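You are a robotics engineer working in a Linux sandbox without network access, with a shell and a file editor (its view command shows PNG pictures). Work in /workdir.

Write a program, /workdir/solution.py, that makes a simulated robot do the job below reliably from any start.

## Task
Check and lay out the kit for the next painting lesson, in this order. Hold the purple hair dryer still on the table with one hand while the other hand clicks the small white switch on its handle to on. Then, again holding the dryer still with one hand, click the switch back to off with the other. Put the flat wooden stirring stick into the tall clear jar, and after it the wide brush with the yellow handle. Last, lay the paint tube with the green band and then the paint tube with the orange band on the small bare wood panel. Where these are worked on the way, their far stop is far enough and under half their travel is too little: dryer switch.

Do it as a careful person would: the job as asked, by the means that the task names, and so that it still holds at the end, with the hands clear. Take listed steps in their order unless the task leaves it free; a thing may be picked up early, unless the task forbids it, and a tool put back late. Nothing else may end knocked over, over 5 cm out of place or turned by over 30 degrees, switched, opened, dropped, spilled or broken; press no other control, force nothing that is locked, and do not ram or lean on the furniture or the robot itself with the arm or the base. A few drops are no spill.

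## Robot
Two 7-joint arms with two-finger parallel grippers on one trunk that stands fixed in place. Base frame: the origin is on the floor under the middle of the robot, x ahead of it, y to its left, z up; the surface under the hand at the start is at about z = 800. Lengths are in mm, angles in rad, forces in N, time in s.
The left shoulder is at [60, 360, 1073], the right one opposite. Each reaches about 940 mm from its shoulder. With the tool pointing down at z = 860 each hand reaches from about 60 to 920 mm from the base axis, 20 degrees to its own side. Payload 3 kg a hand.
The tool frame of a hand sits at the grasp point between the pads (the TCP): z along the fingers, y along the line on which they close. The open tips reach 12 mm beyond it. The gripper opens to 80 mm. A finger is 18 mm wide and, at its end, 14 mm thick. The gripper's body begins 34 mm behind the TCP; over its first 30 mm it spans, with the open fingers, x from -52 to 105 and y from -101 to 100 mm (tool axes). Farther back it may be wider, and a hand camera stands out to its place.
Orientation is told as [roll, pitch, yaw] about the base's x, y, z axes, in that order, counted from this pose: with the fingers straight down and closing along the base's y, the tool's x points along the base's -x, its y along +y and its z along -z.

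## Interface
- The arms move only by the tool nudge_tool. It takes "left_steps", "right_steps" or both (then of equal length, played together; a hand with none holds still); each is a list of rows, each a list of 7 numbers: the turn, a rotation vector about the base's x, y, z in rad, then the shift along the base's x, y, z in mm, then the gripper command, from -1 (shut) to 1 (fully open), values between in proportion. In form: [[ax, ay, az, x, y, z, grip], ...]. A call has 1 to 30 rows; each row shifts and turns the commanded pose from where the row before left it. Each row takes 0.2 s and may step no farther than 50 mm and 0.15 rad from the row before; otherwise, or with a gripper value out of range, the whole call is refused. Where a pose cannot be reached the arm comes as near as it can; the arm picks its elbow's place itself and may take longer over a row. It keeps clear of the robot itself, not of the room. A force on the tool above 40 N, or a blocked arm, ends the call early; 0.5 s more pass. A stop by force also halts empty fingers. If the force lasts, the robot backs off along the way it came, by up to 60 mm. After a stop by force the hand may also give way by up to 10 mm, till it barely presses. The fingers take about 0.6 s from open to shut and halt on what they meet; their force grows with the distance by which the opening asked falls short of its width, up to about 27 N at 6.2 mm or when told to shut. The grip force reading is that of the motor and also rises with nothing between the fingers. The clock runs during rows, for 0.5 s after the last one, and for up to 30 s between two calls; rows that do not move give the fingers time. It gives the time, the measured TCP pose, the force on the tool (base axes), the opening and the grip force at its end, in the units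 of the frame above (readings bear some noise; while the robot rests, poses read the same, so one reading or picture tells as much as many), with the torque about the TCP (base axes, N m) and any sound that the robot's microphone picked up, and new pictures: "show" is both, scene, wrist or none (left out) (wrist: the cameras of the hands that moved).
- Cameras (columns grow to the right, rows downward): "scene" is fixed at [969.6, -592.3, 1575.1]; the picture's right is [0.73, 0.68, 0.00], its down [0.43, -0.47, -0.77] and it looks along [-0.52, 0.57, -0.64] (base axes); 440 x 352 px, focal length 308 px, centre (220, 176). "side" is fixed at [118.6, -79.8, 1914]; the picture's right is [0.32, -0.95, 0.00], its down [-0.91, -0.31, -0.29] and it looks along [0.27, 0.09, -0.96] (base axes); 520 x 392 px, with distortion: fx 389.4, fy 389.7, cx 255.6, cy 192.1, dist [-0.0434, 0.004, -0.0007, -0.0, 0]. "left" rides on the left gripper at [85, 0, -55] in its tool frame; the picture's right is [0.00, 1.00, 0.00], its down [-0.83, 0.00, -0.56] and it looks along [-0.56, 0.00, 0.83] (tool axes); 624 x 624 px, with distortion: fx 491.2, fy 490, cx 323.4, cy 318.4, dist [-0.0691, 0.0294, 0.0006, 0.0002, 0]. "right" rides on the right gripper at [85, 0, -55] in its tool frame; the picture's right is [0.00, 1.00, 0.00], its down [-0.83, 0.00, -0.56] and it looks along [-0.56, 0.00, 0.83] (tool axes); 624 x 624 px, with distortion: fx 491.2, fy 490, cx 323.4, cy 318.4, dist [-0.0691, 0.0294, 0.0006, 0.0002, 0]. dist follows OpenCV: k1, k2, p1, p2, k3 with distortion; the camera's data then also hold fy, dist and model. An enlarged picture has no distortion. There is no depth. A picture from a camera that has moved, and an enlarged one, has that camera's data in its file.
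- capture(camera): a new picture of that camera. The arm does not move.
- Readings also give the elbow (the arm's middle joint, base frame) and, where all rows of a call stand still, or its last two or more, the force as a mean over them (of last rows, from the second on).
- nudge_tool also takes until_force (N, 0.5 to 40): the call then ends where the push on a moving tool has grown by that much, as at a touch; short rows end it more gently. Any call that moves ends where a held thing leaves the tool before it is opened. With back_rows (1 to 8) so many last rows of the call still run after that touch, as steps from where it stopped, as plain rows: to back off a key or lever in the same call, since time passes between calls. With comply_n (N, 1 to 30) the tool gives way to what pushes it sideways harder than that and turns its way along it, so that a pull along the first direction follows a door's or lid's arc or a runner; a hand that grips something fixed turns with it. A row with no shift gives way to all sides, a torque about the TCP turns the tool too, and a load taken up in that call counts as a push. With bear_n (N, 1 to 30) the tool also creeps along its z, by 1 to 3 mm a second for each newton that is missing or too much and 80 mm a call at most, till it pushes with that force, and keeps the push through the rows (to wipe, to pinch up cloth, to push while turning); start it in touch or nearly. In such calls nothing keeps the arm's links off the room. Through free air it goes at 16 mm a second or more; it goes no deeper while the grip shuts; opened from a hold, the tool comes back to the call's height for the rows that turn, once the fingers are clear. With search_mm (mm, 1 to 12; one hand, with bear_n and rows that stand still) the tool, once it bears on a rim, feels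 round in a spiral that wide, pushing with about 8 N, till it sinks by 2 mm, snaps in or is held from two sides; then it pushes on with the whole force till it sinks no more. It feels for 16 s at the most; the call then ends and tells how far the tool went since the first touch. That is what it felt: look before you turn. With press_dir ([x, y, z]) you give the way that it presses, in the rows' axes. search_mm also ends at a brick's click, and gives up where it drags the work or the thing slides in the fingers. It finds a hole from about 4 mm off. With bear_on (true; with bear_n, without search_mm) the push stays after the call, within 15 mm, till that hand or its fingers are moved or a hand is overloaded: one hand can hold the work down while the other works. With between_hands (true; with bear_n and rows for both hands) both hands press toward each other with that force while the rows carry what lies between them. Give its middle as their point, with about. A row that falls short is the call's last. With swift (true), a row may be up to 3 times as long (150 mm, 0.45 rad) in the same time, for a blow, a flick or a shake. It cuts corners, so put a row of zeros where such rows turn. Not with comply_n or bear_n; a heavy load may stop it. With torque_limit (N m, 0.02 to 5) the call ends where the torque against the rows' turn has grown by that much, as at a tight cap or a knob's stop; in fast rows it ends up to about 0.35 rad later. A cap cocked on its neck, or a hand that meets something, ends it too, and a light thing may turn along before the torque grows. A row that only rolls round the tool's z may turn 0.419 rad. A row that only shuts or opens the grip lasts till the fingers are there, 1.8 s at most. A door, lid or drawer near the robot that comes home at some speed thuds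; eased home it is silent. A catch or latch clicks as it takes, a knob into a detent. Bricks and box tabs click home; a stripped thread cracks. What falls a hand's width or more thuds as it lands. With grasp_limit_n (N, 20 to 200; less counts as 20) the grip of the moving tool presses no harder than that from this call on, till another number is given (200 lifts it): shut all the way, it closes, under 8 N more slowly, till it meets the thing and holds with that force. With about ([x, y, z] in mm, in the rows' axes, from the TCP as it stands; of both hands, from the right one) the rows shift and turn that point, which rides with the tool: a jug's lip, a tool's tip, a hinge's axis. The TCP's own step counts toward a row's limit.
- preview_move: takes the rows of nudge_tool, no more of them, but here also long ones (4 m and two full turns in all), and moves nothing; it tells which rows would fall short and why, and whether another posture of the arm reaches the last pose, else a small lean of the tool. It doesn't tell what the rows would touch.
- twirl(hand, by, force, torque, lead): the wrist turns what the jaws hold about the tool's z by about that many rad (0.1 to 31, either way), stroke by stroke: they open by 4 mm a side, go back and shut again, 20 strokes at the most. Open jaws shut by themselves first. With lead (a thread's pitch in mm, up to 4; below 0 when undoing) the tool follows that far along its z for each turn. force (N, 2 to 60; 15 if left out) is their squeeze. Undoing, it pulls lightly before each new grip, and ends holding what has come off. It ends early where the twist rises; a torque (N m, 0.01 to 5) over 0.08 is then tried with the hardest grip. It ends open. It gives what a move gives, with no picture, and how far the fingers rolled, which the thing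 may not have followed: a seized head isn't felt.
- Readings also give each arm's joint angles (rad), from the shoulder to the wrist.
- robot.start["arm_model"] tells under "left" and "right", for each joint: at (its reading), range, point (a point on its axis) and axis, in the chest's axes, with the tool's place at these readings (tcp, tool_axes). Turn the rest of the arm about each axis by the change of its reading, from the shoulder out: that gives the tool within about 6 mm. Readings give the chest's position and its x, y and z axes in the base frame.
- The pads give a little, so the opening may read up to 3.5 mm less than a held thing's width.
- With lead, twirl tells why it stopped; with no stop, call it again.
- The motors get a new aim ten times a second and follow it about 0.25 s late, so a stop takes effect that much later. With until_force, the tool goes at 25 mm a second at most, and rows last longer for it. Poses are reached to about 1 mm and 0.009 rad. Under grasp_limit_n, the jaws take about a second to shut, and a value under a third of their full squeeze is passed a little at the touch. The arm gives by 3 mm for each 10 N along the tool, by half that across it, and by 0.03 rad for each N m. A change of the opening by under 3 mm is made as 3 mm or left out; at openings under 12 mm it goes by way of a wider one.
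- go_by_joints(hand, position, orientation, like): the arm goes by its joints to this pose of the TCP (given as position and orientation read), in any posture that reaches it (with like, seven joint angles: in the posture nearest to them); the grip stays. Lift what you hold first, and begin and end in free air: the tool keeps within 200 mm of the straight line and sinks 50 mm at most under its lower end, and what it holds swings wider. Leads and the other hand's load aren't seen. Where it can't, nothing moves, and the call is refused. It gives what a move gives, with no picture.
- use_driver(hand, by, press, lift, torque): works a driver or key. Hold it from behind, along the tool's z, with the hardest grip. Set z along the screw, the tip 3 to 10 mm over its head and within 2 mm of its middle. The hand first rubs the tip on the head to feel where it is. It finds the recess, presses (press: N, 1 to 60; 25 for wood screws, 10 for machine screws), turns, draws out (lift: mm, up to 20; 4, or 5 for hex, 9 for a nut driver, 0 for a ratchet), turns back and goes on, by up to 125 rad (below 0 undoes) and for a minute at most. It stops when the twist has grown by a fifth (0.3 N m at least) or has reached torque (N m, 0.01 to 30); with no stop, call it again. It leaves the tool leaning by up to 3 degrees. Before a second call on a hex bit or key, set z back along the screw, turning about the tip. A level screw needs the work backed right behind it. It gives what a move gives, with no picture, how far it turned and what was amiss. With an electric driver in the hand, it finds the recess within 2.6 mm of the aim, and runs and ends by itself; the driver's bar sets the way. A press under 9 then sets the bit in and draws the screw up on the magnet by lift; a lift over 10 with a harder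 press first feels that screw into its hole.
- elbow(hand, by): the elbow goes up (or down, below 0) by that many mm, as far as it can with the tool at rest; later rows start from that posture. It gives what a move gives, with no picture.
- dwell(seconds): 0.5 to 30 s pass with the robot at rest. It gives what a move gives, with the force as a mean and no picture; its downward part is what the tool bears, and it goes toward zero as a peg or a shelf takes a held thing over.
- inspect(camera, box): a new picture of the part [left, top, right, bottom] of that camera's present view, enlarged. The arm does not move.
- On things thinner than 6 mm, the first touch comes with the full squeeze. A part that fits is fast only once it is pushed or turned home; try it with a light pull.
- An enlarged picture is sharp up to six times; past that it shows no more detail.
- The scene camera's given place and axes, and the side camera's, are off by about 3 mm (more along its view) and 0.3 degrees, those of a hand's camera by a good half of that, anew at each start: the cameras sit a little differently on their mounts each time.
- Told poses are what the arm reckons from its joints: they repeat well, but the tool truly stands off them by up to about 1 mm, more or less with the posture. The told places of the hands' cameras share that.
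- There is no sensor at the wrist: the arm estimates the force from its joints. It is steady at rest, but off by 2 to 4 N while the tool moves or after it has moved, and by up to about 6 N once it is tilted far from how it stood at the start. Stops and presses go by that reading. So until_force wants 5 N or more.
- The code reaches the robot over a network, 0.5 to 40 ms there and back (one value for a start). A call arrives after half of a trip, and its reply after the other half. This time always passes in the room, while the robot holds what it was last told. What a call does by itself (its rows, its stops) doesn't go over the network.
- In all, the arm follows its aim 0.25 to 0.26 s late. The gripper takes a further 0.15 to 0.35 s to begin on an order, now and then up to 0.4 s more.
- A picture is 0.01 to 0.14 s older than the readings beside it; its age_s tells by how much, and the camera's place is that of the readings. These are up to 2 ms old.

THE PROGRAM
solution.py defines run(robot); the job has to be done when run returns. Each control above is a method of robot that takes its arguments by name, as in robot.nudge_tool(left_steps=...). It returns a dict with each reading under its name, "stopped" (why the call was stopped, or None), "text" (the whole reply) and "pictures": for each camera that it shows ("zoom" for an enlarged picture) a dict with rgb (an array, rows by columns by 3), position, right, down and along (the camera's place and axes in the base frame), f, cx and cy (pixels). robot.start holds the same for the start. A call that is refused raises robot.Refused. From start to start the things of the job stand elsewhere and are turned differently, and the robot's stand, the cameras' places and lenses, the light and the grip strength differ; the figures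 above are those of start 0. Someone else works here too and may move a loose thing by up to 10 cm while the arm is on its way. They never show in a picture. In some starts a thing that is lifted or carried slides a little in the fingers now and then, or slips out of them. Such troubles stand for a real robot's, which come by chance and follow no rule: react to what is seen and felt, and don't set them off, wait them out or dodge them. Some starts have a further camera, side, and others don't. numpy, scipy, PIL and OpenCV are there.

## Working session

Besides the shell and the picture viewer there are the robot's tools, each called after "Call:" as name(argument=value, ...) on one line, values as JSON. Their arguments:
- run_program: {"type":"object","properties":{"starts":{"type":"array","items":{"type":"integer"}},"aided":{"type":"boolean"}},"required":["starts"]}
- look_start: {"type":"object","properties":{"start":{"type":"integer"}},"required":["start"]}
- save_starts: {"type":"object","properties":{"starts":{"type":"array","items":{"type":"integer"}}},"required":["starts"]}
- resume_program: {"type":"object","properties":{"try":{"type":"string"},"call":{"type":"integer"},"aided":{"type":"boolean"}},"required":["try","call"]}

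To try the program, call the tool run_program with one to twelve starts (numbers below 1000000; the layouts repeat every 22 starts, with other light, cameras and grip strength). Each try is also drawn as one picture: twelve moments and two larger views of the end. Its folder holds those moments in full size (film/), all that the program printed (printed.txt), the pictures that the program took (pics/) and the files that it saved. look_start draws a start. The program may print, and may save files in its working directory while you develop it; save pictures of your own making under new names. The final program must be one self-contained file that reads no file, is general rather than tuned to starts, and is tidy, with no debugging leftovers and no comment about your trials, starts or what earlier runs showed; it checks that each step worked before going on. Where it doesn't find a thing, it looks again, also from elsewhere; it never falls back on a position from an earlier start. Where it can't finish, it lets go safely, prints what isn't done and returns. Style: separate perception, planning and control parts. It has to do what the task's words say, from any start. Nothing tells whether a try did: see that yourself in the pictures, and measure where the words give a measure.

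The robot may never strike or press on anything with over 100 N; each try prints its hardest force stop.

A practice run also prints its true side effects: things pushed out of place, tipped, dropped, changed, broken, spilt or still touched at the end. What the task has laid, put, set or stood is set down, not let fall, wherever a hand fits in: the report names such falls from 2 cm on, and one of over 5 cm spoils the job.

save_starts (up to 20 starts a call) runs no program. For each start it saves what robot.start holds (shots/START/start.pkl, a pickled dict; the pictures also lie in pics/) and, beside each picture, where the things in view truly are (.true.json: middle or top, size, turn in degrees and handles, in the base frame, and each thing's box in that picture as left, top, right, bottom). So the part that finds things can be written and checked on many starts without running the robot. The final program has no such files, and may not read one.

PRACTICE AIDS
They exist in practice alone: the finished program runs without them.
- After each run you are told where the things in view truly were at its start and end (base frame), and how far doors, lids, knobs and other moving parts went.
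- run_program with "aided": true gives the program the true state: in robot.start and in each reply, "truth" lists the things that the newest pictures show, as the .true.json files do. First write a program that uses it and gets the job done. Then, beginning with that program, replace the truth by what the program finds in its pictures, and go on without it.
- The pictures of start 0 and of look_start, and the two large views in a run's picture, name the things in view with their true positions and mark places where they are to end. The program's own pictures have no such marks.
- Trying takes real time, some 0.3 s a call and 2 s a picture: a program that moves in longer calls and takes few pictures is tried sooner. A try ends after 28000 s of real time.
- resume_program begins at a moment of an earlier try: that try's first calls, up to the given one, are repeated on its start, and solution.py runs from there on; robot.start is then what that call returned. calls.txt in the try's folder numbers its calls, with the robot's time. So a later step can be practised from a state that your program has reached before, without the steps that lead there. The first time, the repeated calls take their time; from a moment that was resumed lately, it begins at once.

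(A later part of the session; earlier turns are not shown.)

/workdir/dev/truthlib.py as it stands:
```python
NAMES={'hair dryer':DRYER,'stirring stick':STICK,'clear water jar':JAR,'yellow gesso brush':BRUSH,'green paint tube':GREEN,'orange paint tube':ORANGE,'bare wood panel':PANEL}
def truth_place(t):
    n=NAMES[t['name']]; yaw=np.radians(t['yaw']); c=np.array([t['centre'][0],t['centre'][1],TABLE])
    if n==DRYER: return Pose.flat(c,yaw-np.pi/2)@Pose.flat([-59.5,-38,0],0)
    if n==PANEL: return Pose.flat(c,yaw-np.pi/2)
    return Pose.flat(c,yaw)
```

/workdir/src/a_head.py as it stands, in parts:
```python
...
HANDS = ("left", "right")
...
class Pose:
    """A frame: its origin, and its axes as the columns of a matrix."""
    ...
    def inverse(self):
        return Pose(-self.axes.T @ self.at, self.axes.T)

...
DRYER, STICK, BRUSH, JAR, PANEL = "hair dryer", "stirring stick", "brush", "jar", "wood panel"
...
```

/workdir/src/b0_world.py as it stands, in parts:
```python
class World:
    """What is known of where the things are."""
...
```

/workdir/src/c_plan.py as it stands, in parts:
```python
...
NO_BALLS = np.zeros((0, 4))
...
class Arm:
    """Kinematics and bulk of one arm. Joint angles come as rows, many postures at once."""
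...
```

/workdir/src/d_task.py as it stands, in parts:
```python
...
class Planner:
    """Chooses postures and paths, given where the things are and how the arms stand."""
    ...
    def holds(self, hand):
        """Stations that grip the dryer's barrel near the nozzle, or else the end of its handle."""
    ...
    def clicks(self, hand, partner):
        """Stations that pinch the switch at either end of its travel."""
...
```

```bash
cd /workdir; ls runs/006_start0 runs/006_start0/pics runs/006_start0/film | head -120; cat runs/006_start0/printed.txt | cut -c1-220 | head -60
```

```text
runs/006_start0:
calls.txt
film
film.png
log.pkl
pics
printed.txt
solution.py

runs/006_start0/film:
00_0s.png
01_11s.png
02_17s.png
03_34s.png
04_52s.png
05_67s.png
06_85s.png
07_96s.png
08_115s.png
09_132s.png
10_147s.png
11_166s.png

runs/006_start0/pics:
000_left.json
000_left.png
000_right.json
000_right.png
000_scene.json
000_scene.png
000_side.json
000_side.png
001_scene.json
001_scene.png
002_side.json
002_side.png
006_left.json
006_left.png
012_scene.json
012_scene.png
016_right.json
016_right.png
018_right.json
018_right.png
021_right.json
021_right.png
031_right.json
031_right.png
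033_right.json
033_right.png
036_right.json
036_right.png
045_right.json
045_right.png
057_left.json
057_left.png
059_left.json
059_left.png
065_left.json
065_left.png
071_left.json
071_left.png
075_left.json
075_left.png
076_scene.json
076_scene.png
083_left.json
083_left.png
086_left.json
086_left.png
089_left.json
089_left.png
094_left.json
094_left.png
100_left.json
100_left.png
104_left.json
104_left.png
105_scene.json
105_scene.png
112_left.json
112_left.png
115_left.json
115_left.png
118_left.json
118_left.png
122_left.json
122_left.png
126_left.json
126_left.png
131_left.json
131_left.png
132_scene.json
132_scene.png
135_left.json
135_left.png
141_right.json
141_right.png
143_right.json
143_right.png
148_right.json
148_right.png
152_right.json
152_right.png
156_right.json
156_right.png
157_scene.json
157_scene.png
160_right.json
160_right.png
  [3] 2.8 go_by right p=[329.5, -370.5, 1302.9] F=[0.8, -1.1, -0.9] w=79.9 gf=0.0  
  [4] 5.7 go_by left p=[523.6, -85.9, 957.0] F=[-0.7, -0.7, -2.4] w=79.9 gf=0.0  
  [6] 6.6 nudge left p=[523.8, -85.6, 957.1] F=[-0.5, 0.0, -1.7] w=72.1 gf=0.0  
  [7] 7.8 nudge left p=[524.1, -84.9, 867.8] F=[-0.2, -1.6, -1.6] w=72.1 gf=0.1  
  [8] 9.1 nudge left p=[530.4, -115.8, 834.0] F=[0.1, -1.2, -1.2] w=72.1 gf=0.1  
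  [9] 10.9 nudge left p=[530.3, -115.8, 834.0] F=[0.2, -1.2, -1.0] w=51.3 gf=26.6  
TRUTH hair dryer {'centre': [590.0, -194.0, 835.0], 'yaw': 90.0, 'tilt': 0, 'foot_top_z': [800.0, 871.0]}
  [11] 12.3 nudge right p=[330.0, -369.9, 1303.1] F=[-0.4, 0.8, -0.6] w=25.5 gf=0.1  
  [12] 16.9 go_by right p=[598.9, -231.8, 964.6] F=[0.6, 0.0, -0.8] w=25.5 gf=0.1  
TRUTH dryer switch {'centre': [599.0, -233.0, 855.0], 'now': 0.0}
  [14] 18.0 nudge right p=[598.5, -233.1, 884.0] F=[0.1, -0.8, 0.8] w=25.5 gf=0.2  
  [16] 19.4 nudge right p=[599.4, -233.5, 864.4] F=[0.8, -0.3, -1.7] w=25.5 gf=0.2  
  [17] 20.9 nudge right p=[599.2, -233.0, 864.5] F=[-0.3, -0.4, 0.3] w=11.2 gf=16.3  
TRUTH dryer switch {'centre': [599.0, -233.0, 855.0], 'now': 0.0}
  [19] 21.9 nudge right p=[596.6, -233.3, 864.8] F=[0.5, 0.3, -0.6] w=11.2 gf=16.4  
TRUTH dryer switch {'centre': [596.0, -233.0, 855.0], 'now': 1.9}
  [20] 22.8 nudge right p=[593.9, -233.1, 864.8] F=[2.2, 0.2, -1.0] w=11.2 gf=15.8  
TRUTH dryer switch {'centre': [594.0, -233.0, 855.0], 'now': 4.5}
  [21] 23.8 nudge right p=[590.8, -232.9, 864.5] F=[1.6, 0.3, -0.8] w=11.2 gf=16.6  
TRUTH dryer switch {'centre': [591.0, -233.0, 855.0], 'now': 7.7}
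  [22] 24.7 nudge right p=[587.8, -233.1, 864.7] F=[2.1, 0.7, -0.5] w=11.2 gf=16.9  
TRUTH dryer switch {'centre': [588.0, -233.0, 855.0], 'now': 10.8}
  [23] 25.6 nudge right p=[585.2, -232.8, 864.6] F=[3.1, 1.2, -0.9] w=11.2 gf=15.9  
TRUTH dryer switch {'centre': [585.0, -233.0, 855.0], 'now': 13.0}
  [24] 26.7 nudge right p=[584.8, -233.7, 864.8] F=[0.5, -0.5, -0.9] w=26.2 gf=0.1  
  [25] 27.8 nudge right p=[583.5, -233.4, 924.8] F=[0.4, 1.0, -0.9] w=26.2 gf=0.0  
TRUTH dryer switch {'centre': [586.0, -232.0, 855.0], 'now': 13.0}
TRUTH hair dryer {'centre': [590.0, -194.0, 835.0], 'yaw': 90.0, 'tilt': 0, 'foot_top_z': [800.0, 871.0]}
grip_force: 0.0
right_joint angles: [0.237, 0.18, 0.0, 2.251, -0.003, 0.709, -2.897]
right_elbow: [194.0, -328.0, 1368.9]
right joints allow a turn about the tool's z of: [5.061, -0.698]
chest position: [-0.2, 0.1, 1073.1]
chest axes: [[1.0, -0.0001, 0.0001], [0.0001, 1.0, 0.0], [-0.0001, 0.0, 1.0]]
  [27] 28.7 nudge right p=[586.5, -232.0, 884.4] F=[0.5, 0.6, -0.5] w=26.2 gf=0.1  
  [29] 30.1 nudge right p=[586.3, -232.2, 864.6] F=[-0.2, -0.8, -0.6] w=26.2 gf=0.1  
  [30] 31.6 nudge right p=[586.1, -232.4, 864.9] F=[1.2, -1.9, -0.1] w=11.2 gf=17.8  
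TRUTH dryer switch {'centre': [586.0, -232.0, 855.0], 'now': 13.0}
  [32] 32.6 nudge right p=[589.3, -231.5, 864.6] F=[-2.3, -0.9, -0.2] w=11.2 gf=17.7  
TRUTH dryer switch {'centre': [589.0, -232.0, 855.0], 'now': 11.6}
  [33] 33.5 nudge right p=[591.9, -231.9, 864.7] F=[-0.9, -1.1, 0.2] w=11.2 gf=18.1  
TRUTH dryer switch {'centre': [592.0, -232.0, 855.0], 'now': 8.5}
  [34] 34.5 nudge right p=[594.7, -232.0, 864.6] F=[-1.2, 0.2, -0.1] w=11.2 gf=18.0  
TRUTH dryer switch {'centre': [595.0, -232.0, 855.0], 'now': 5.8}
  [35] 35.4 nudge right p=[598.0, -231.9, 864.6] F=[-1.5, -1.4, -0.7] w=11.2 gf=17.6  
TRUTH dryer switch {'centre': [598.0, -232.0, 855.0], 'now': 2.6}
  [36] 36.3 nudge right p=[600.8, -231.8, 864.7] F=[-2.9, -0.3, -0.1] w=11.2 gf=17.8  
TRUTH dryer switch {'centre': [601.0, -232.0, 855.0], 'now': -0.0}
  [37] 37.5 nudge right p=[601.2, -231.5, 864.6] F=[0.0, -0.5, -1.1] w=26.2 gf=0.0  
  [38] 38.4 nudge right p=[600.5, -231.4, 924.0] F=[0.4, 0.6, -2.1] w=26.2 gf=0.2  
TRUTH dryer switch {'centre': [600.0, -232.0, 855.0], 'now': 0.0}
TRUTH hair dryer {'centre': [591.0, -194.0, 835.0], 'yaw': 90.0, 'tilt': 0, 'foot_top_z': [800.0, 871.0]}
ight_grip_force: 0.2
right_joint angles: [0.211, 0.222, 0.023, 2.194, -0.003, 0.723, -2.902]
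right_elbow: [205.9, -327.1, 1363.1]
right joints allow a turn about the tool's z of: [5.585, -0.698]
chest position: [0.1, 0.1, 1073.1]
chest axes: [[1.0, 0.0, -0.0001], [0.0, 1.0, 0.0], [0.0001, 0.0, 1.0]]
  [40] 39.4 nudge right p=[599.8, -232.5, 965.4] F=[0.1, -0.9, 0.8] w=26.2 gf=0.1  
  [41] 44.0 go_by right p=[330.4, -370.2, 1303.4] F=[-0.1, -0.1, -1.0] w=26.2 gf=0.0  
```

```bash
cd /workdir; cat dev/mont.py; cat shots/0/pics/000_scene.true.json | python3 -c "import json,sys; d=json.load(sys.stdin); [print(t) for t in d['things']]; print([k for k in d])"
```

```text
import sys,cv2,numpy as np,glob,os
def mont(files,out,nc=3,size=624):
    ims=[]
    for f in files:
        im=cv2.imread(f); h,w=im.shape[:2]; k=size/max(h,w)
        im=cv2.resize(im,(int(w*k),int(h*k)),interpolation=cv2.INTER_AREA if k<1 else cv2.INTER_CUBIC)
        c=np.zeros((size,size,3),np.uint8); c[:im.shape[0],:im.shape[1]]=im
        cv2.putText(c,'/'.join(f.split('/')[-3::2]),(4,16),0,0.5,(0,0,255),1)
        ims.append(c)
    while len(ims)%nc: ims.append(np.zeros_like(ims[0]))
    cv2.imwrite(out,np.vstack([np.hstack(ims[i:i+nc]) for i in range(0,len(ims),nc)]))
if __name__=='__main__':
    mont(sys.argv[4:],sys.argv[1],int(sys.argv[2]),int(sys.argv[3]))
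{'name': 'hair dryer', 'centre': [590.0, -194.0, 835.0], 'size': [184.0, 190.0, 71.0], 'yaw': 90.0, 'tilt': 0, 'foot_top_z': [800.0, 871.0], 'handles': [[640.0, -232.0, 835.0]], 'box': [175, 218, 237, 285]}
{'name': 'dryer switch', 'centre': [599.0, -232.0, 855.0], 'moves': 'slides', 'axis': [-1.0, 0.0, 0.0], 'now': 0.0, 'shut_open': [0.0, 13.0]}
{'name': 'stirring stick', 'centre': [490.0, 97.0, 801.0], 'size': [150.0, 16.0, 3.0], 'yaw': 146.0, 'tilt': 0, 'foot_top_z': [800.0, 803.0], 'box': [245, 182, 261, 210]}
{'name': 'clear water jar', 'centre': [434.0, 282.0, 885.0], 'size': [98.0, 96.0, 170.0], 'yaw': 23.0, 'tilt': 0, 'foot_top_z': [800.0, 970.0], 'box': [258, 124, 288, 173]}
{'name': 'yellow gesso brush', 'centre': [369.0, -176.0, 805.0], 'size': [200.0, 28.0, 10.0], 'yaw': 10.0, 'tilt': 1, 'foot_top_z': [799.0, 811.0], 'box': [151, 206, 200, 233]}
{'name': 'green paint tube', 'centre': [324.0, -250.0, 809.0], 'size': [118.0, 43.0, 27.0], 'yaw': 7.0, 'tilt': 8, 'foot_top_z': [787.0, 831.0], 'box': [131, 212, 163, 232]}
{'name': 'bare wood panel', 'centre': [700.0, -50.0, 804.0], 'size': [127.0, 152.0, 9.0], 'yaw': 90.0, 'tilt': 0, 'foot_top_z': [800.0, 809.0], 'box': [244, 226, 310, 280]}
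{'name': 'orange paint tube', 'centre': [777.0, -177.0, 810.0], 'size': [118.0, 43.0, 27.0], 'yaw': -159.0, 'tilt': 7, 'foot_top_z': [789.0, 830.0], 'box': [251, 281, 297, 312]}
['time_s', 'things']
```

```bash
cd /workdir; mkdir -p tmp; P=runs/006_start0/pics; python3 dev/mont.py tmp/m1.png 4 450 $P/006_left.png $P/016_right.png $P/018_right.png $P/021_right.png $P/031_right.png $P/057_left.png $P/059_left.png $P/065_left.png $P/071_left.png $P/075_left.png $P/083_left.png $P/086_left.png; python3 dev/mont.py tmp/m2.png 4 450 $P/089_left.png $P/094_left.png $P/100_left.png $P/104_left.png $P/112_left.png $P/115_left.png $P/118_left.png $P/122_left.png $P/126_left.png $P/135_left.png $P/141_right.png $P/160_right.png
```

```text
(no output)
```

View /workdir/tmp/m1.png

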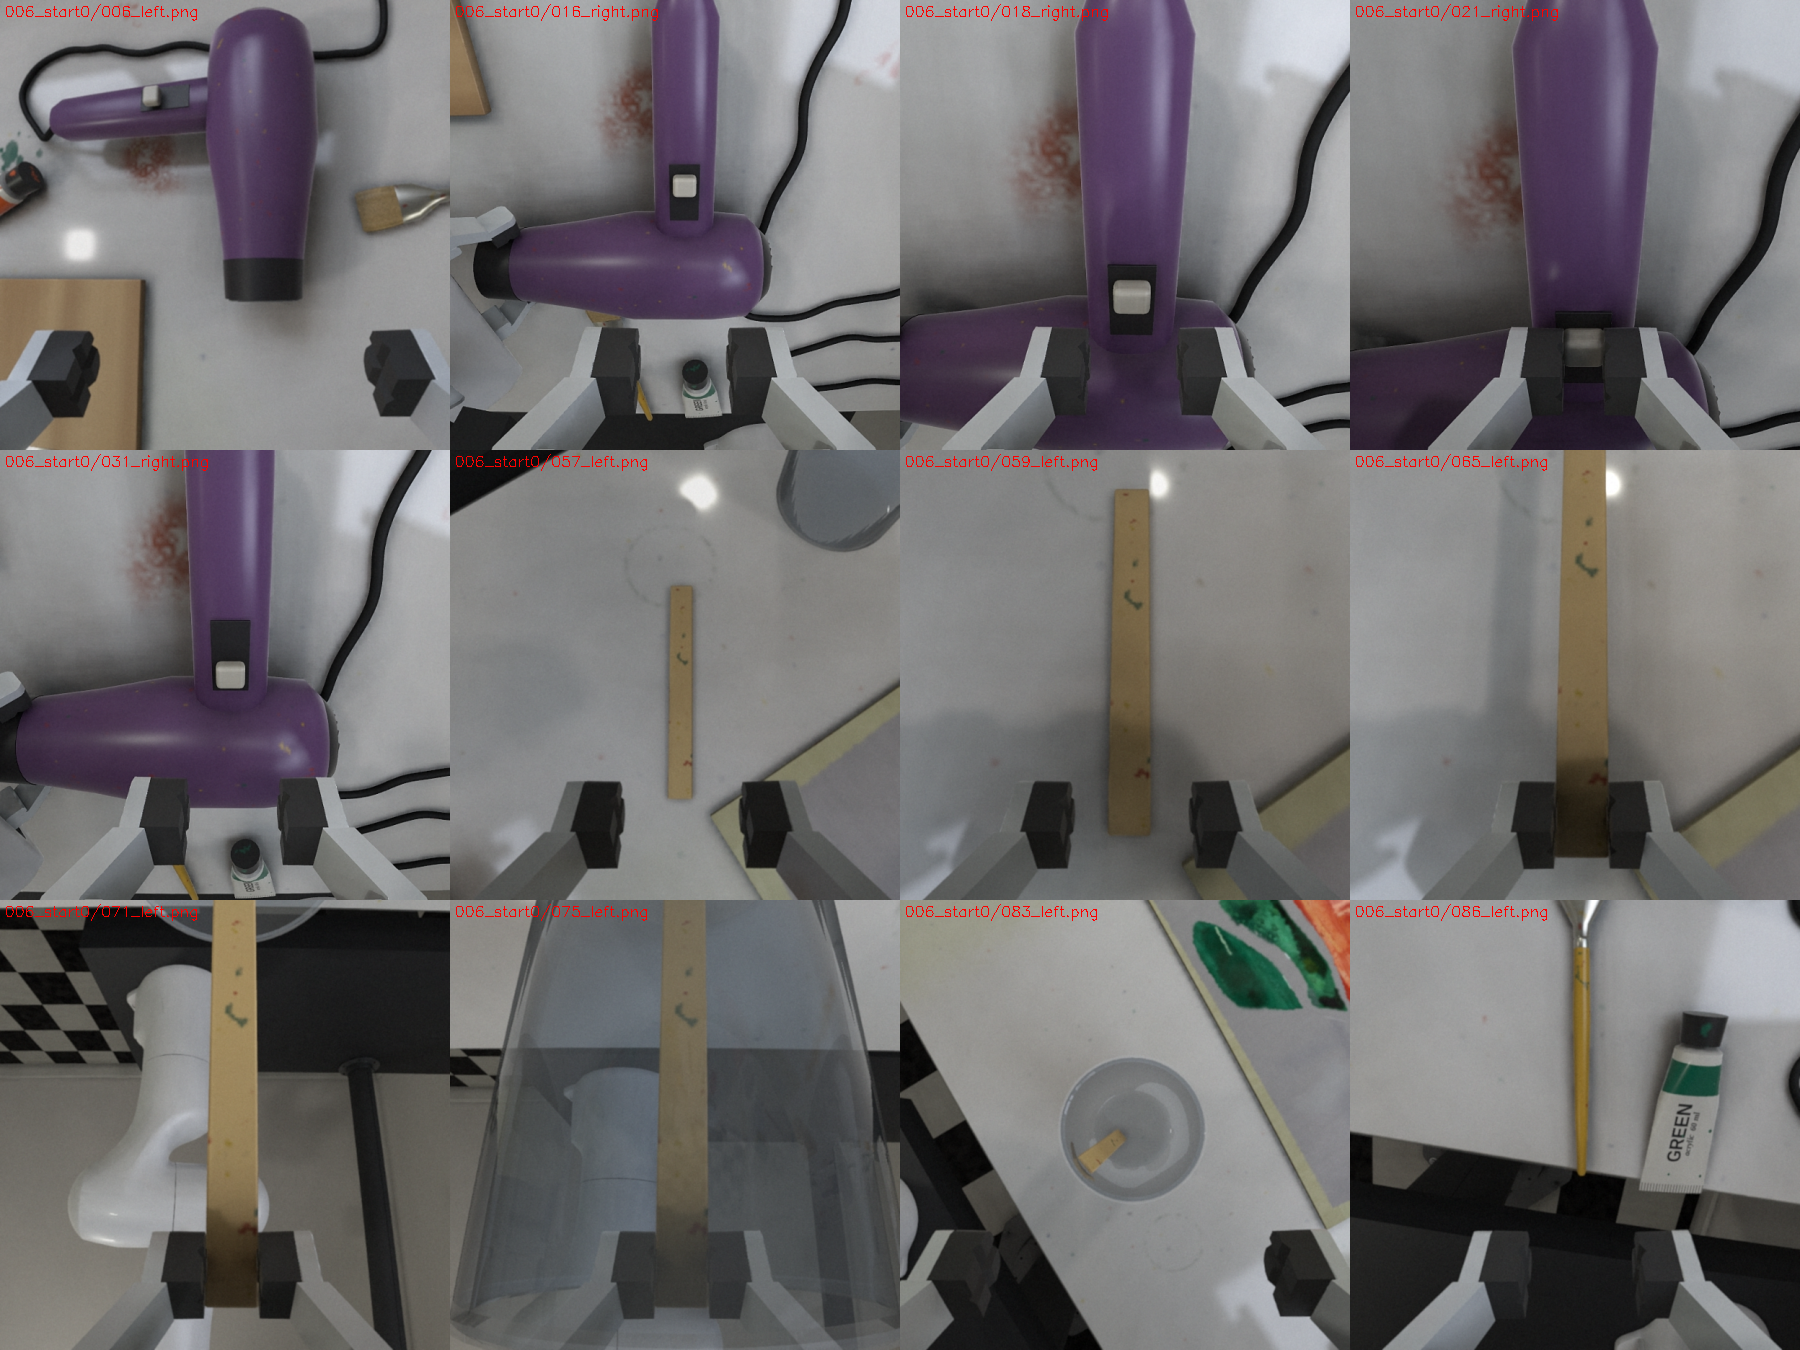

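View /workdir/tmp/m2.png

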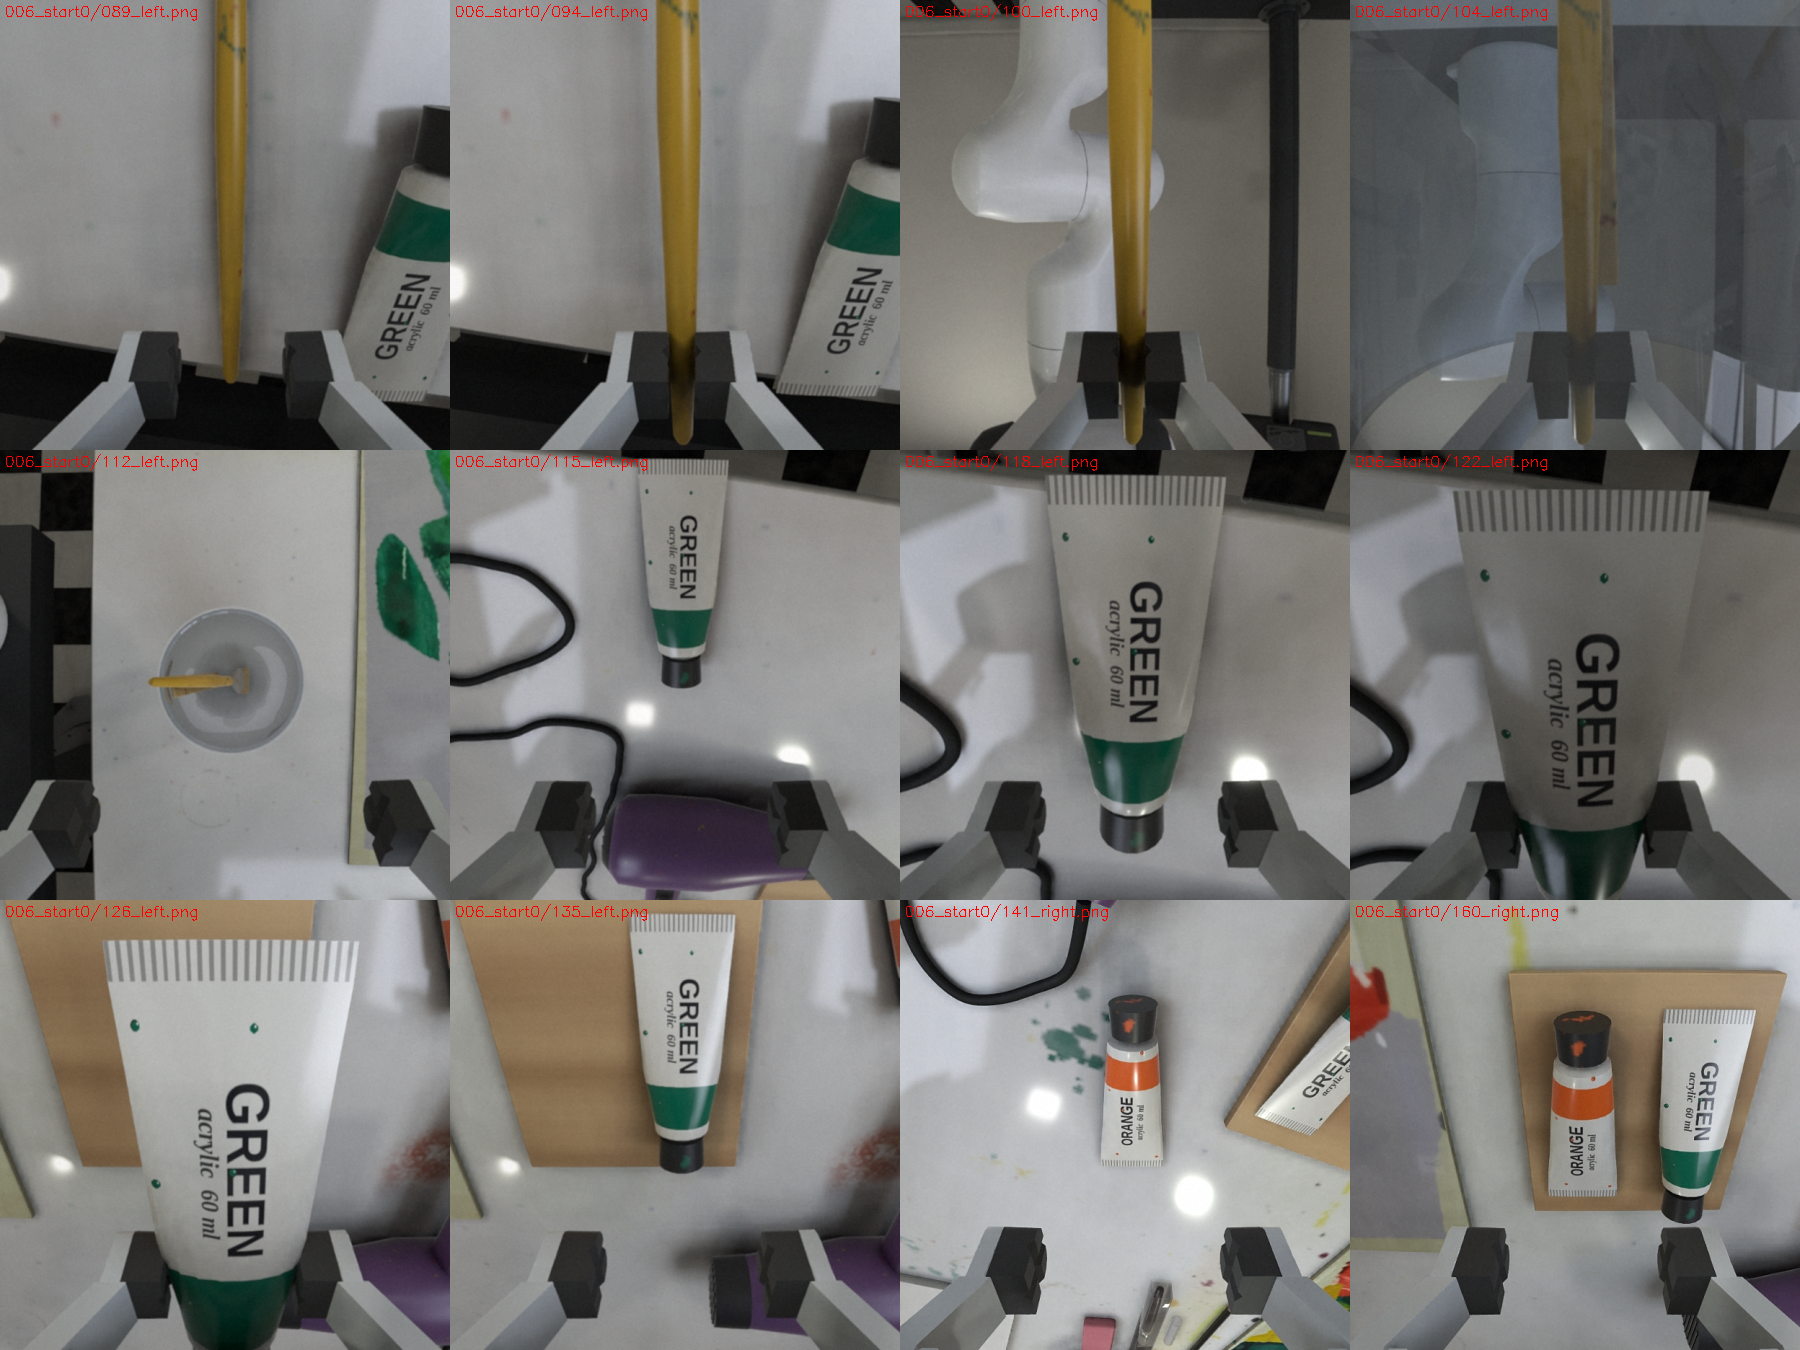

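```bash
cd /workdir; ls runs/004_start3/pics; for s in 1 3 5; do ls runs/004_start$s/pics/00[1-9]_{left,right}.png 2>/dev/null; done > tmp/l.txt; cat tmp/l.txt | head -7; python3 dev/mont.py tmp/m1.png 6 330 $(for s in 1 2 3 4 5; do ls runs/004_start$s/pics/*_{left,right}.png | grep -v 000_ ; done)
```

```text
000_left.json
000_left.png
000_right.json
000_right.png
000_scene.json
000_scene.png
000_side.json
000_side.png
001_left.json
001_left.png
001_right.json
001_right.png
002_left.json
002_left.png
002_right.json
002_right.png
003_left.json
003_left.png
003_right.json
003_right.png
003_scene.json
003_scene.png
runs/004_start1/pics/001_left.png
runs/004_start1/pics/001_right.png
runs/004_start1/pics/002_left.png
runs/004_start1/pics/002_right.png
runs/004_start1/pics/003_left.png
runs/004_start1/pics/003_right.png
runs/004_start3/pics/001_left.png
```

View /workdir/tmp/m1.png

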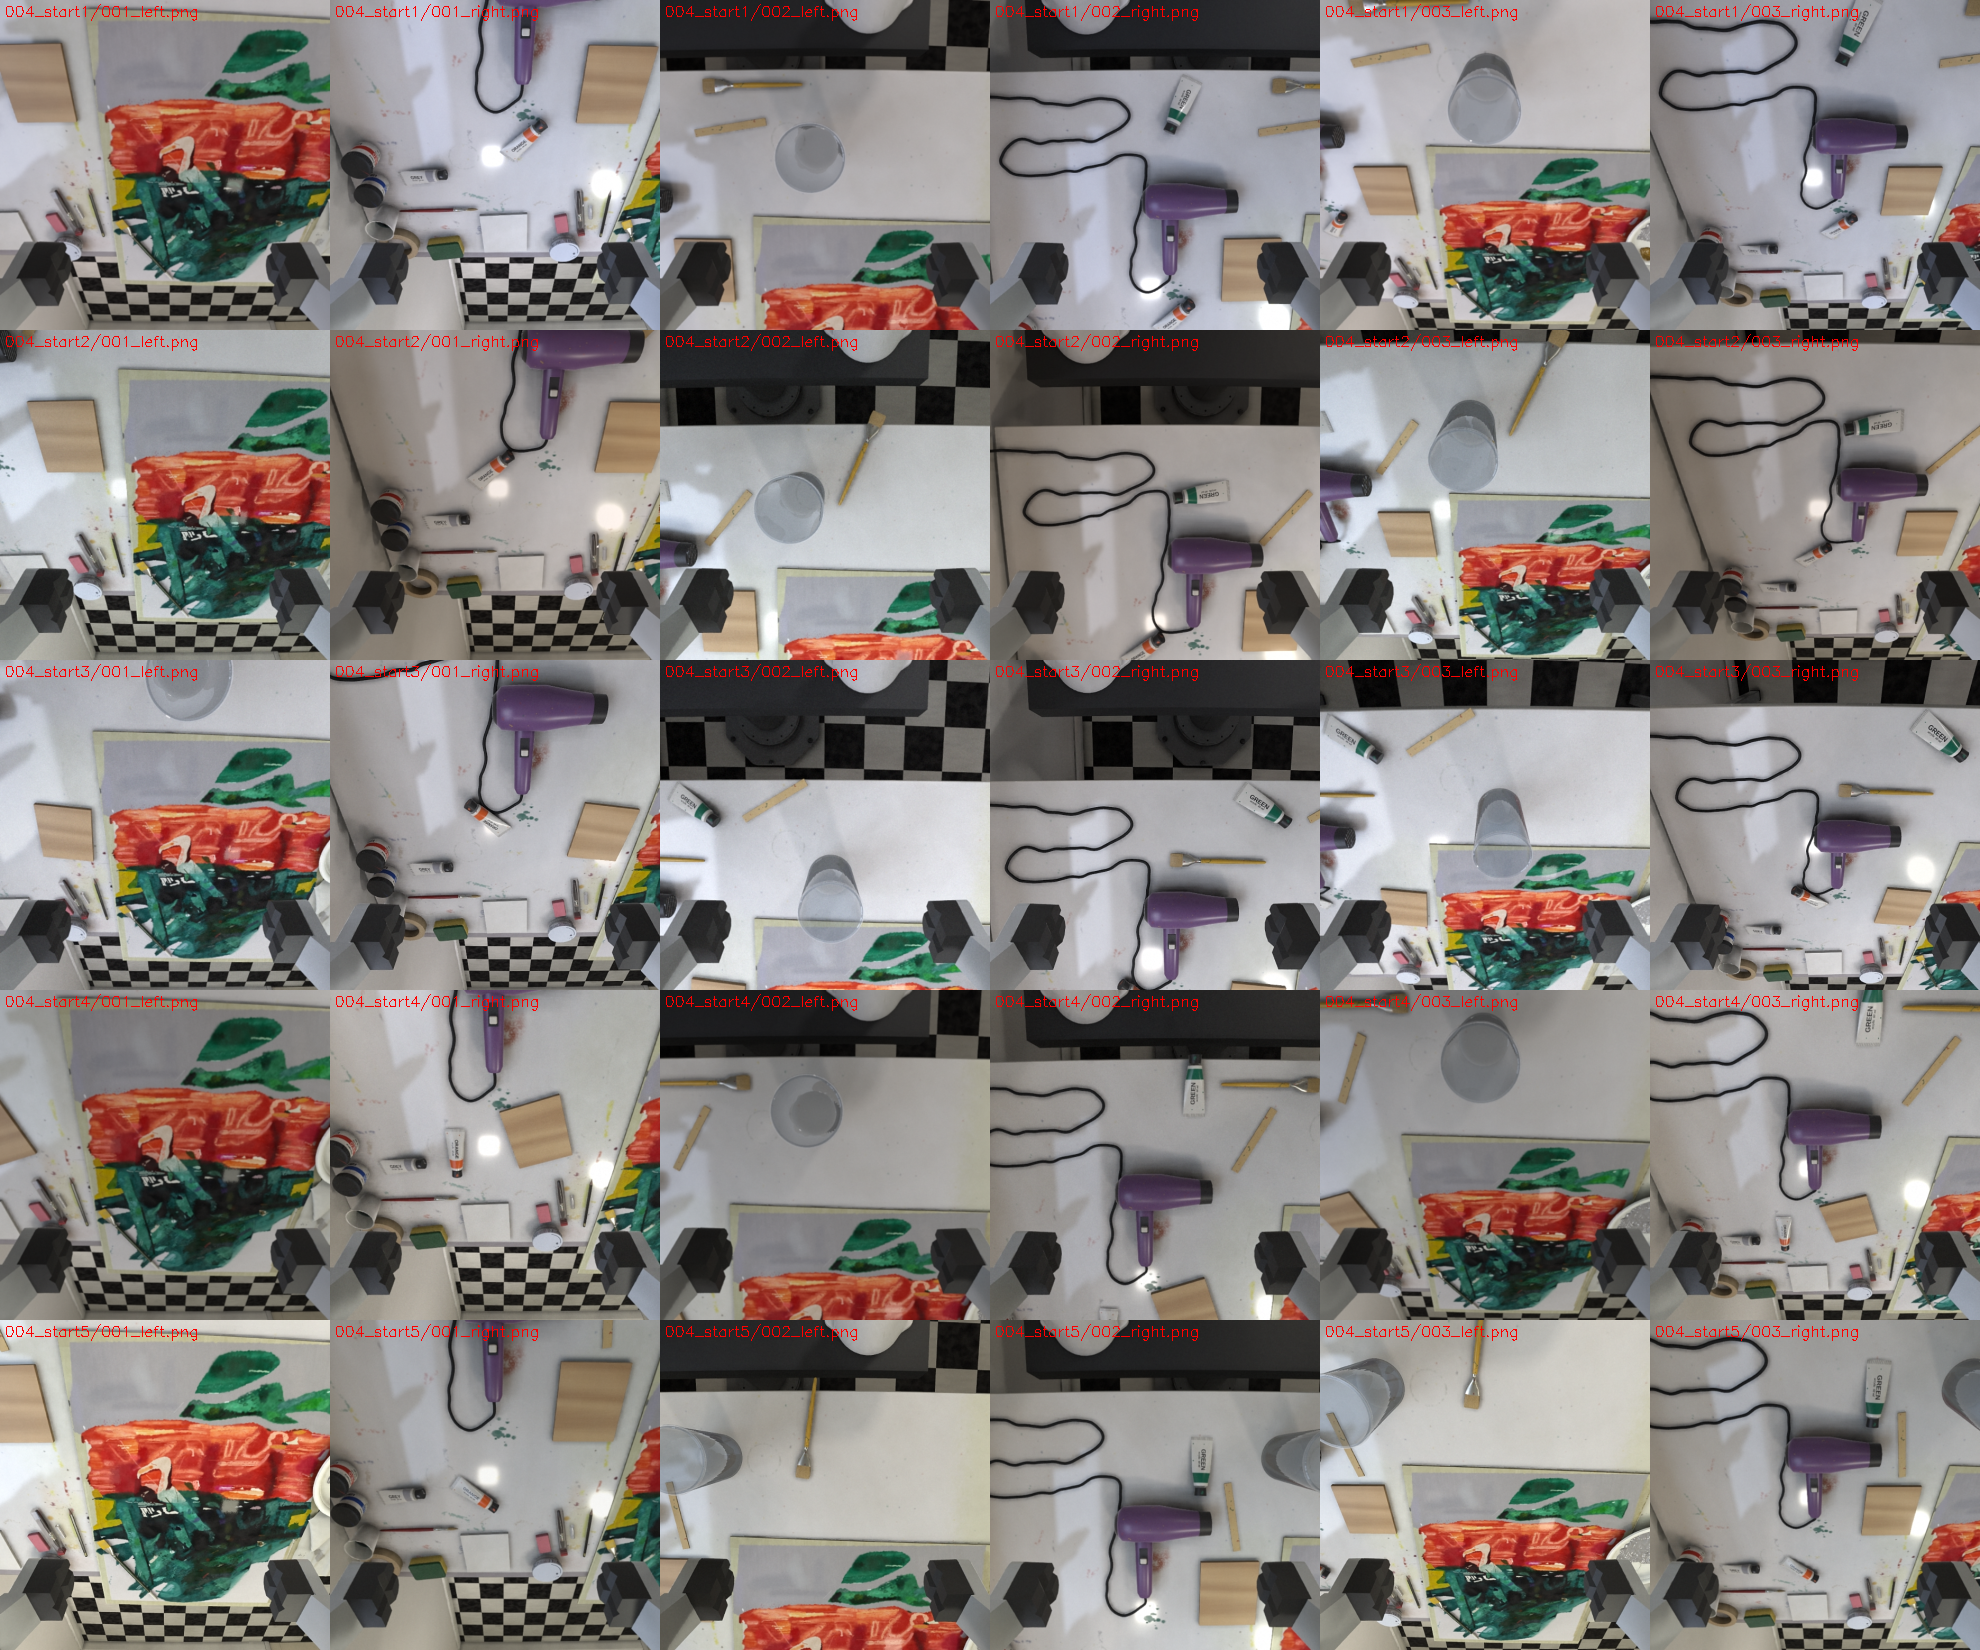

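```bash
cd /workdir; cat > dev/common.py <<'EOF'
import pickle,sys,json,time,os,glob
os.environ.setdefault('OMP_NUM_THREADS','1')
for f in sorted(glob.glob('/workdir/src/[a-d]*.py'))+['/workdir/dev/truthlib.py']: exec(compile(open(f).read(),f,'exec'))
np.set_printoptions(precision=2,suppress=True,linewidth=200)
def gd(g): return 'x%.0f z%.0f p%.2f r%.2f s%+d'%(g.at[0],g.at[2],np.arcsin(g.axes[0,2]),np.arcsin(g.axes[1,2]),np.sign(g.axes[0,0]))
def setup(s):
    st=pickle.load(open(f'/workdir/shots/{s}/start.pkl','rb'))
    chest=Pose(np.array(st['chest position']),np.array(st['chest axes']).T)
    arms={h:Arm(st['arm_model'][h],chest) for h in HANDS}
    w=World()
    for c in ['scene','side','left','right']:
        f=f'/workdir/shots/{s}/pics/000_{c}.true.json'
        if os.path.exists(f):
            for t in json.load(open(f))['things']:
                if t['name'] in NAMES: w.places[NAMES[t['name']]]=truth_place(t)
    return st,arms,w,Planner(arms,w)
EOF
cat > tmp/t.py <<'EOF'
exec(open('dev/common.py').read())
for s in range(22):
    st,arms,w,P=setup(s)
    print(s,' '.join('%s(%.0f,%.0f,%.0f)'%(n[:3] if n!=DRYER else 'dry',*p.at[:2],np.degrees(p.yaw)) for n,p in sorted(w.places.items())),st['left_position'],st['right_position'],'side' in st['pictures'])
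st,arms,w,P=setup(5)
for h in HANDS:
    H=P.holds(h); C=P.clicks(h,NO_BALLS)
    print(h,len(H),len(C))
    for x in H[:6]: g=w.places[DRYER].inverse()@x.poses[0]; print('  ',x.cost,g.at,g.axes[:,2],g.axes[:,0])
EOF
OMP_NUM_THREADS=1 python3 tmp/t.py
```

```text
0 bru(369,-176,10) gre(324,-250,7) dry(530,-232,0) jar(434,282,23) ora(777,-177,-159) sti(490,97,146) woo(700,-50,0) [579.5, 166.5, 1289.2] [593.0, -353.2, 1284.3] True
1 bru(251,124,-90) gre(291,-160,-24) dry(480,-182,0) jar(378,251,18) ora(767,-171,140) sti(334,75,-81) woo(650,0,0) [491.6, 168.2, 1282.2] [478.6, -190.8, 1184.1] True
2 bru(341,337,157) gre(409,-116,-83) dry(530,-132,0) jar(411,221,-176) ora(771,-241,135) sti(462,64,139) woo(700,50,0) [507.4, 167.7, 1250.3] [484.2, -195.0, 1256.8] True
3 bru(487,-85,-92) gre(373,2,56) dry(580,-182,0) jar(522,282,-107) ora(813,-254,-137) sti(363,167,-59) woo(858,13,-7) [538.9, 239.5, 1247.0] [518.4, -215.7, 1242.7] True
4 bru(270,20,90) gre(275,-133,-180) dry(480,-232,0) jar(331,247,146) ora(827,-323,-2) sti(382,-8,-31) woo(780,-140,-162) [494.1, 149.7, 1226.0] [496.1, -392.3, 1252.0] True
5 bru(296,236,-8) gre(369,-117,-2) dry(480,-232,0) jar(352,53,100) ora(862,-279,55) sti(478,-48,-170) woo(650,-50,0) [637.1, 110.4, 1216.9] [606.8, -311.1, 1264.2] True
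6 bru(270,20,90) gre(448,-40,178) dry(480,-232,0) jar(298,188,-96) ora(722,-285,39) sti(410,49,-9) woo(777,-89,158) [515.5, 121.7, 1195.2] [509.8, -280.0, 1197.5] True
7 bru(311,230,79) gre(396,-161,175) dry(530,-182,0) jar(425,207,156) ora(780,-313,-56) sti(381,3,140) woo(700,0,0) [620.4, 174.1, 1240.5] [613.0, -287.1, 1182.6] True
8 bru(380,-22,76) gre(366,-223,101) dry(530,-232,0) jar(517,292,-93) ora(869,-106,-26) sti(456,-92,-73) woo(700,-50,0) [598.3, 161.0, 1213.1] [477.4, -232.4, 1203.7] True
9 bru(308,-12,92) gre(262,-223,-66) dry(480,-232,0) jar(307,288,-125) ora(876,-297,100) sti(468,-82,-141) woo(734,-44,-1) [476.5, 91.0, 1290.8] [557.3, -351.4, 1264.9] True
10 bru(417,311,-106) gre(431,-93,114) dry(580,-132,0) jar(544,235,-19) ora(843,-210,55) sti(482,32,-19) woo(750,50,0) [611.3, 315.3, 1188.6] [618.1, -233.6, 1283.6] True
11 bru(414,148,2) gre(348,-168,-45) dry(530,-182,0) jar(375,286,-98) ora(766,-237,-98) sti(328,14,101) woo(700,0,0) [616.2, 197.0, 1259.7] [519.8, -310.1, 1233.0] True
12 bru(378,-36,-77) gre(457,-265,1) dry(580,-232,0) jar(569,191,93) ora(817,-277,-167) sti(484,-78,138) woo(750,-50,0) [562.1, 88.3, 1263.3] [459.2, -283.8, 1223.6] True
13 bru(270,20,90) gre(271,-158,-63) dry(480,-232,0) jar(375,230,-152) ora(762,-241,-38) sti(408,-85,-61) woo(650,-50,0) [617.6, 97.7, 1213.7] [545.6, -345.5, 1290.4] True
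14 bru(340,205,-92) gre(268,-175,25) dry(483,-111,80) jar(446,217,26) ora(799,-144,139) sti(344,-135,-88) woo(748,9,-177) [634.0, 204.9, 1187.5] [465.0, -259.3, 1191.8] True
15 bru(400,155,-97) gre(466,-88,32) dry(580,-182,0) jar(519,232,-32) ora(840,-164,121) sti(424,9,162) woo(750,0,0) [607.6, 248.4, 1281.3] [592.0, -264.9, 1267.3] True
16 bru(297,182,-86) gre(388,-100,-29) dry(530,-132,0) jar(437,373,38) ora(742,-167,97) sti(411,198,82) woo(700,50,0) [472.6, 251.7, 1268.8] [619.7, -255.5, 1187.1] True
17 bru(254,-19,108) gre(264,-229,36) dry(485,-243,93) jar(345,239,153) ora(838,-335,22) sti(393,13,160) woo(650,-50,0) [555.4, 66.7, 1253.2] [543.2, -366.6, 1286.4] True
18 bru(390,274,-55) gre(365,-14,-110) dry(576,-122,83) jar(547,131,62) ora(852,-175,-36) sti(537,306,-174) woo(785,4,2) [517.2, 211.7, 1211.8] [563.8, -141.8, 1254.9] True
19 bru(431,236,91) gre(428,-153,129) dry(580,-182,0) jar(542,320,-74) ora(832,-143,-11) sti(501,-7,119) woo(750,0,0) [574.1, 268.9, 1289.8] [562.7, -273.9, 1238.2] True
20 bru(253,73,94) gre(256,-168,-78) dry(498,-158,-180) jar(269,275,-108) ora(699,-254,-112) sti(423,-6,-164) woo(650,-50,0) [602.4, 223.9, 1257.8] [527.0, -278.9, 1199.4] True
21 bru(352,85,86) gre(453,-131,-83) dry(580,-132,0) jar(454,427,-14) ora(728,-275,-10) sti(497,59,-31) woo(750,50,0) [572.8, 281.4, 1195.0] [560.8, -193.8, 1284.6] True
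left 40 24
   0.23664380640651442 [  0. 104.  35.] [-0.2  -0.15 -0.97] [-0.03  0.99 -0.15]
   0.3254656043406366 [  0. 104.  35.] [-0.2  -0.15 -0.97] [-0.03  0.99 -0.15]
   0.3432295475042004 [  0. 104.  35.] [-0.2  -0.15 -0.97] [-0.03  0.99 -0.15]
   0.5268713134446625 [  0. 104.  35.] [-0.19 -0.3  -0.94] [-0.06  0.96 -0.29]
   0.6010321034011037 [  0. 104.  35.] [-0.19 -0.3  -0.94] [-0.06  0.96 -0.29]
   0.6295563941219214 [  0. 104.  35.] [-0.19 -0.3  -0.94] [-0.06  0.96 -0.29]
right 127 36
   0.2276042435472995 [  0. 104.  35.] [-0.2  -0.15 -0.97] [ 0.03 -0.99  0.15]
   0.33748670256811975 [  0. 104.  35.] [-0.2  -0.15 -0.97] [ 0.03 -0.99  0.15]
   0.3403829862341288 [  0. 104.  35.] [-0.2  -0.15 -0.97] [ 0.03 -0.99  0.15]
   0.5054439572551618 [  0. 104.  35.] [-0.19 -0.3  -0.94] [ 0.06 -0.96  0.29]
   0.6085821173720715 [  0. 104.  35.] [-0.19 -0.3  -0.94] [ 0.06 -0.96  0.29]
   0.6193601554393133 [  0. 104.  35.] [-0.19 -0.3  -0.94] [ 0.06 -0.96  0.29]
```

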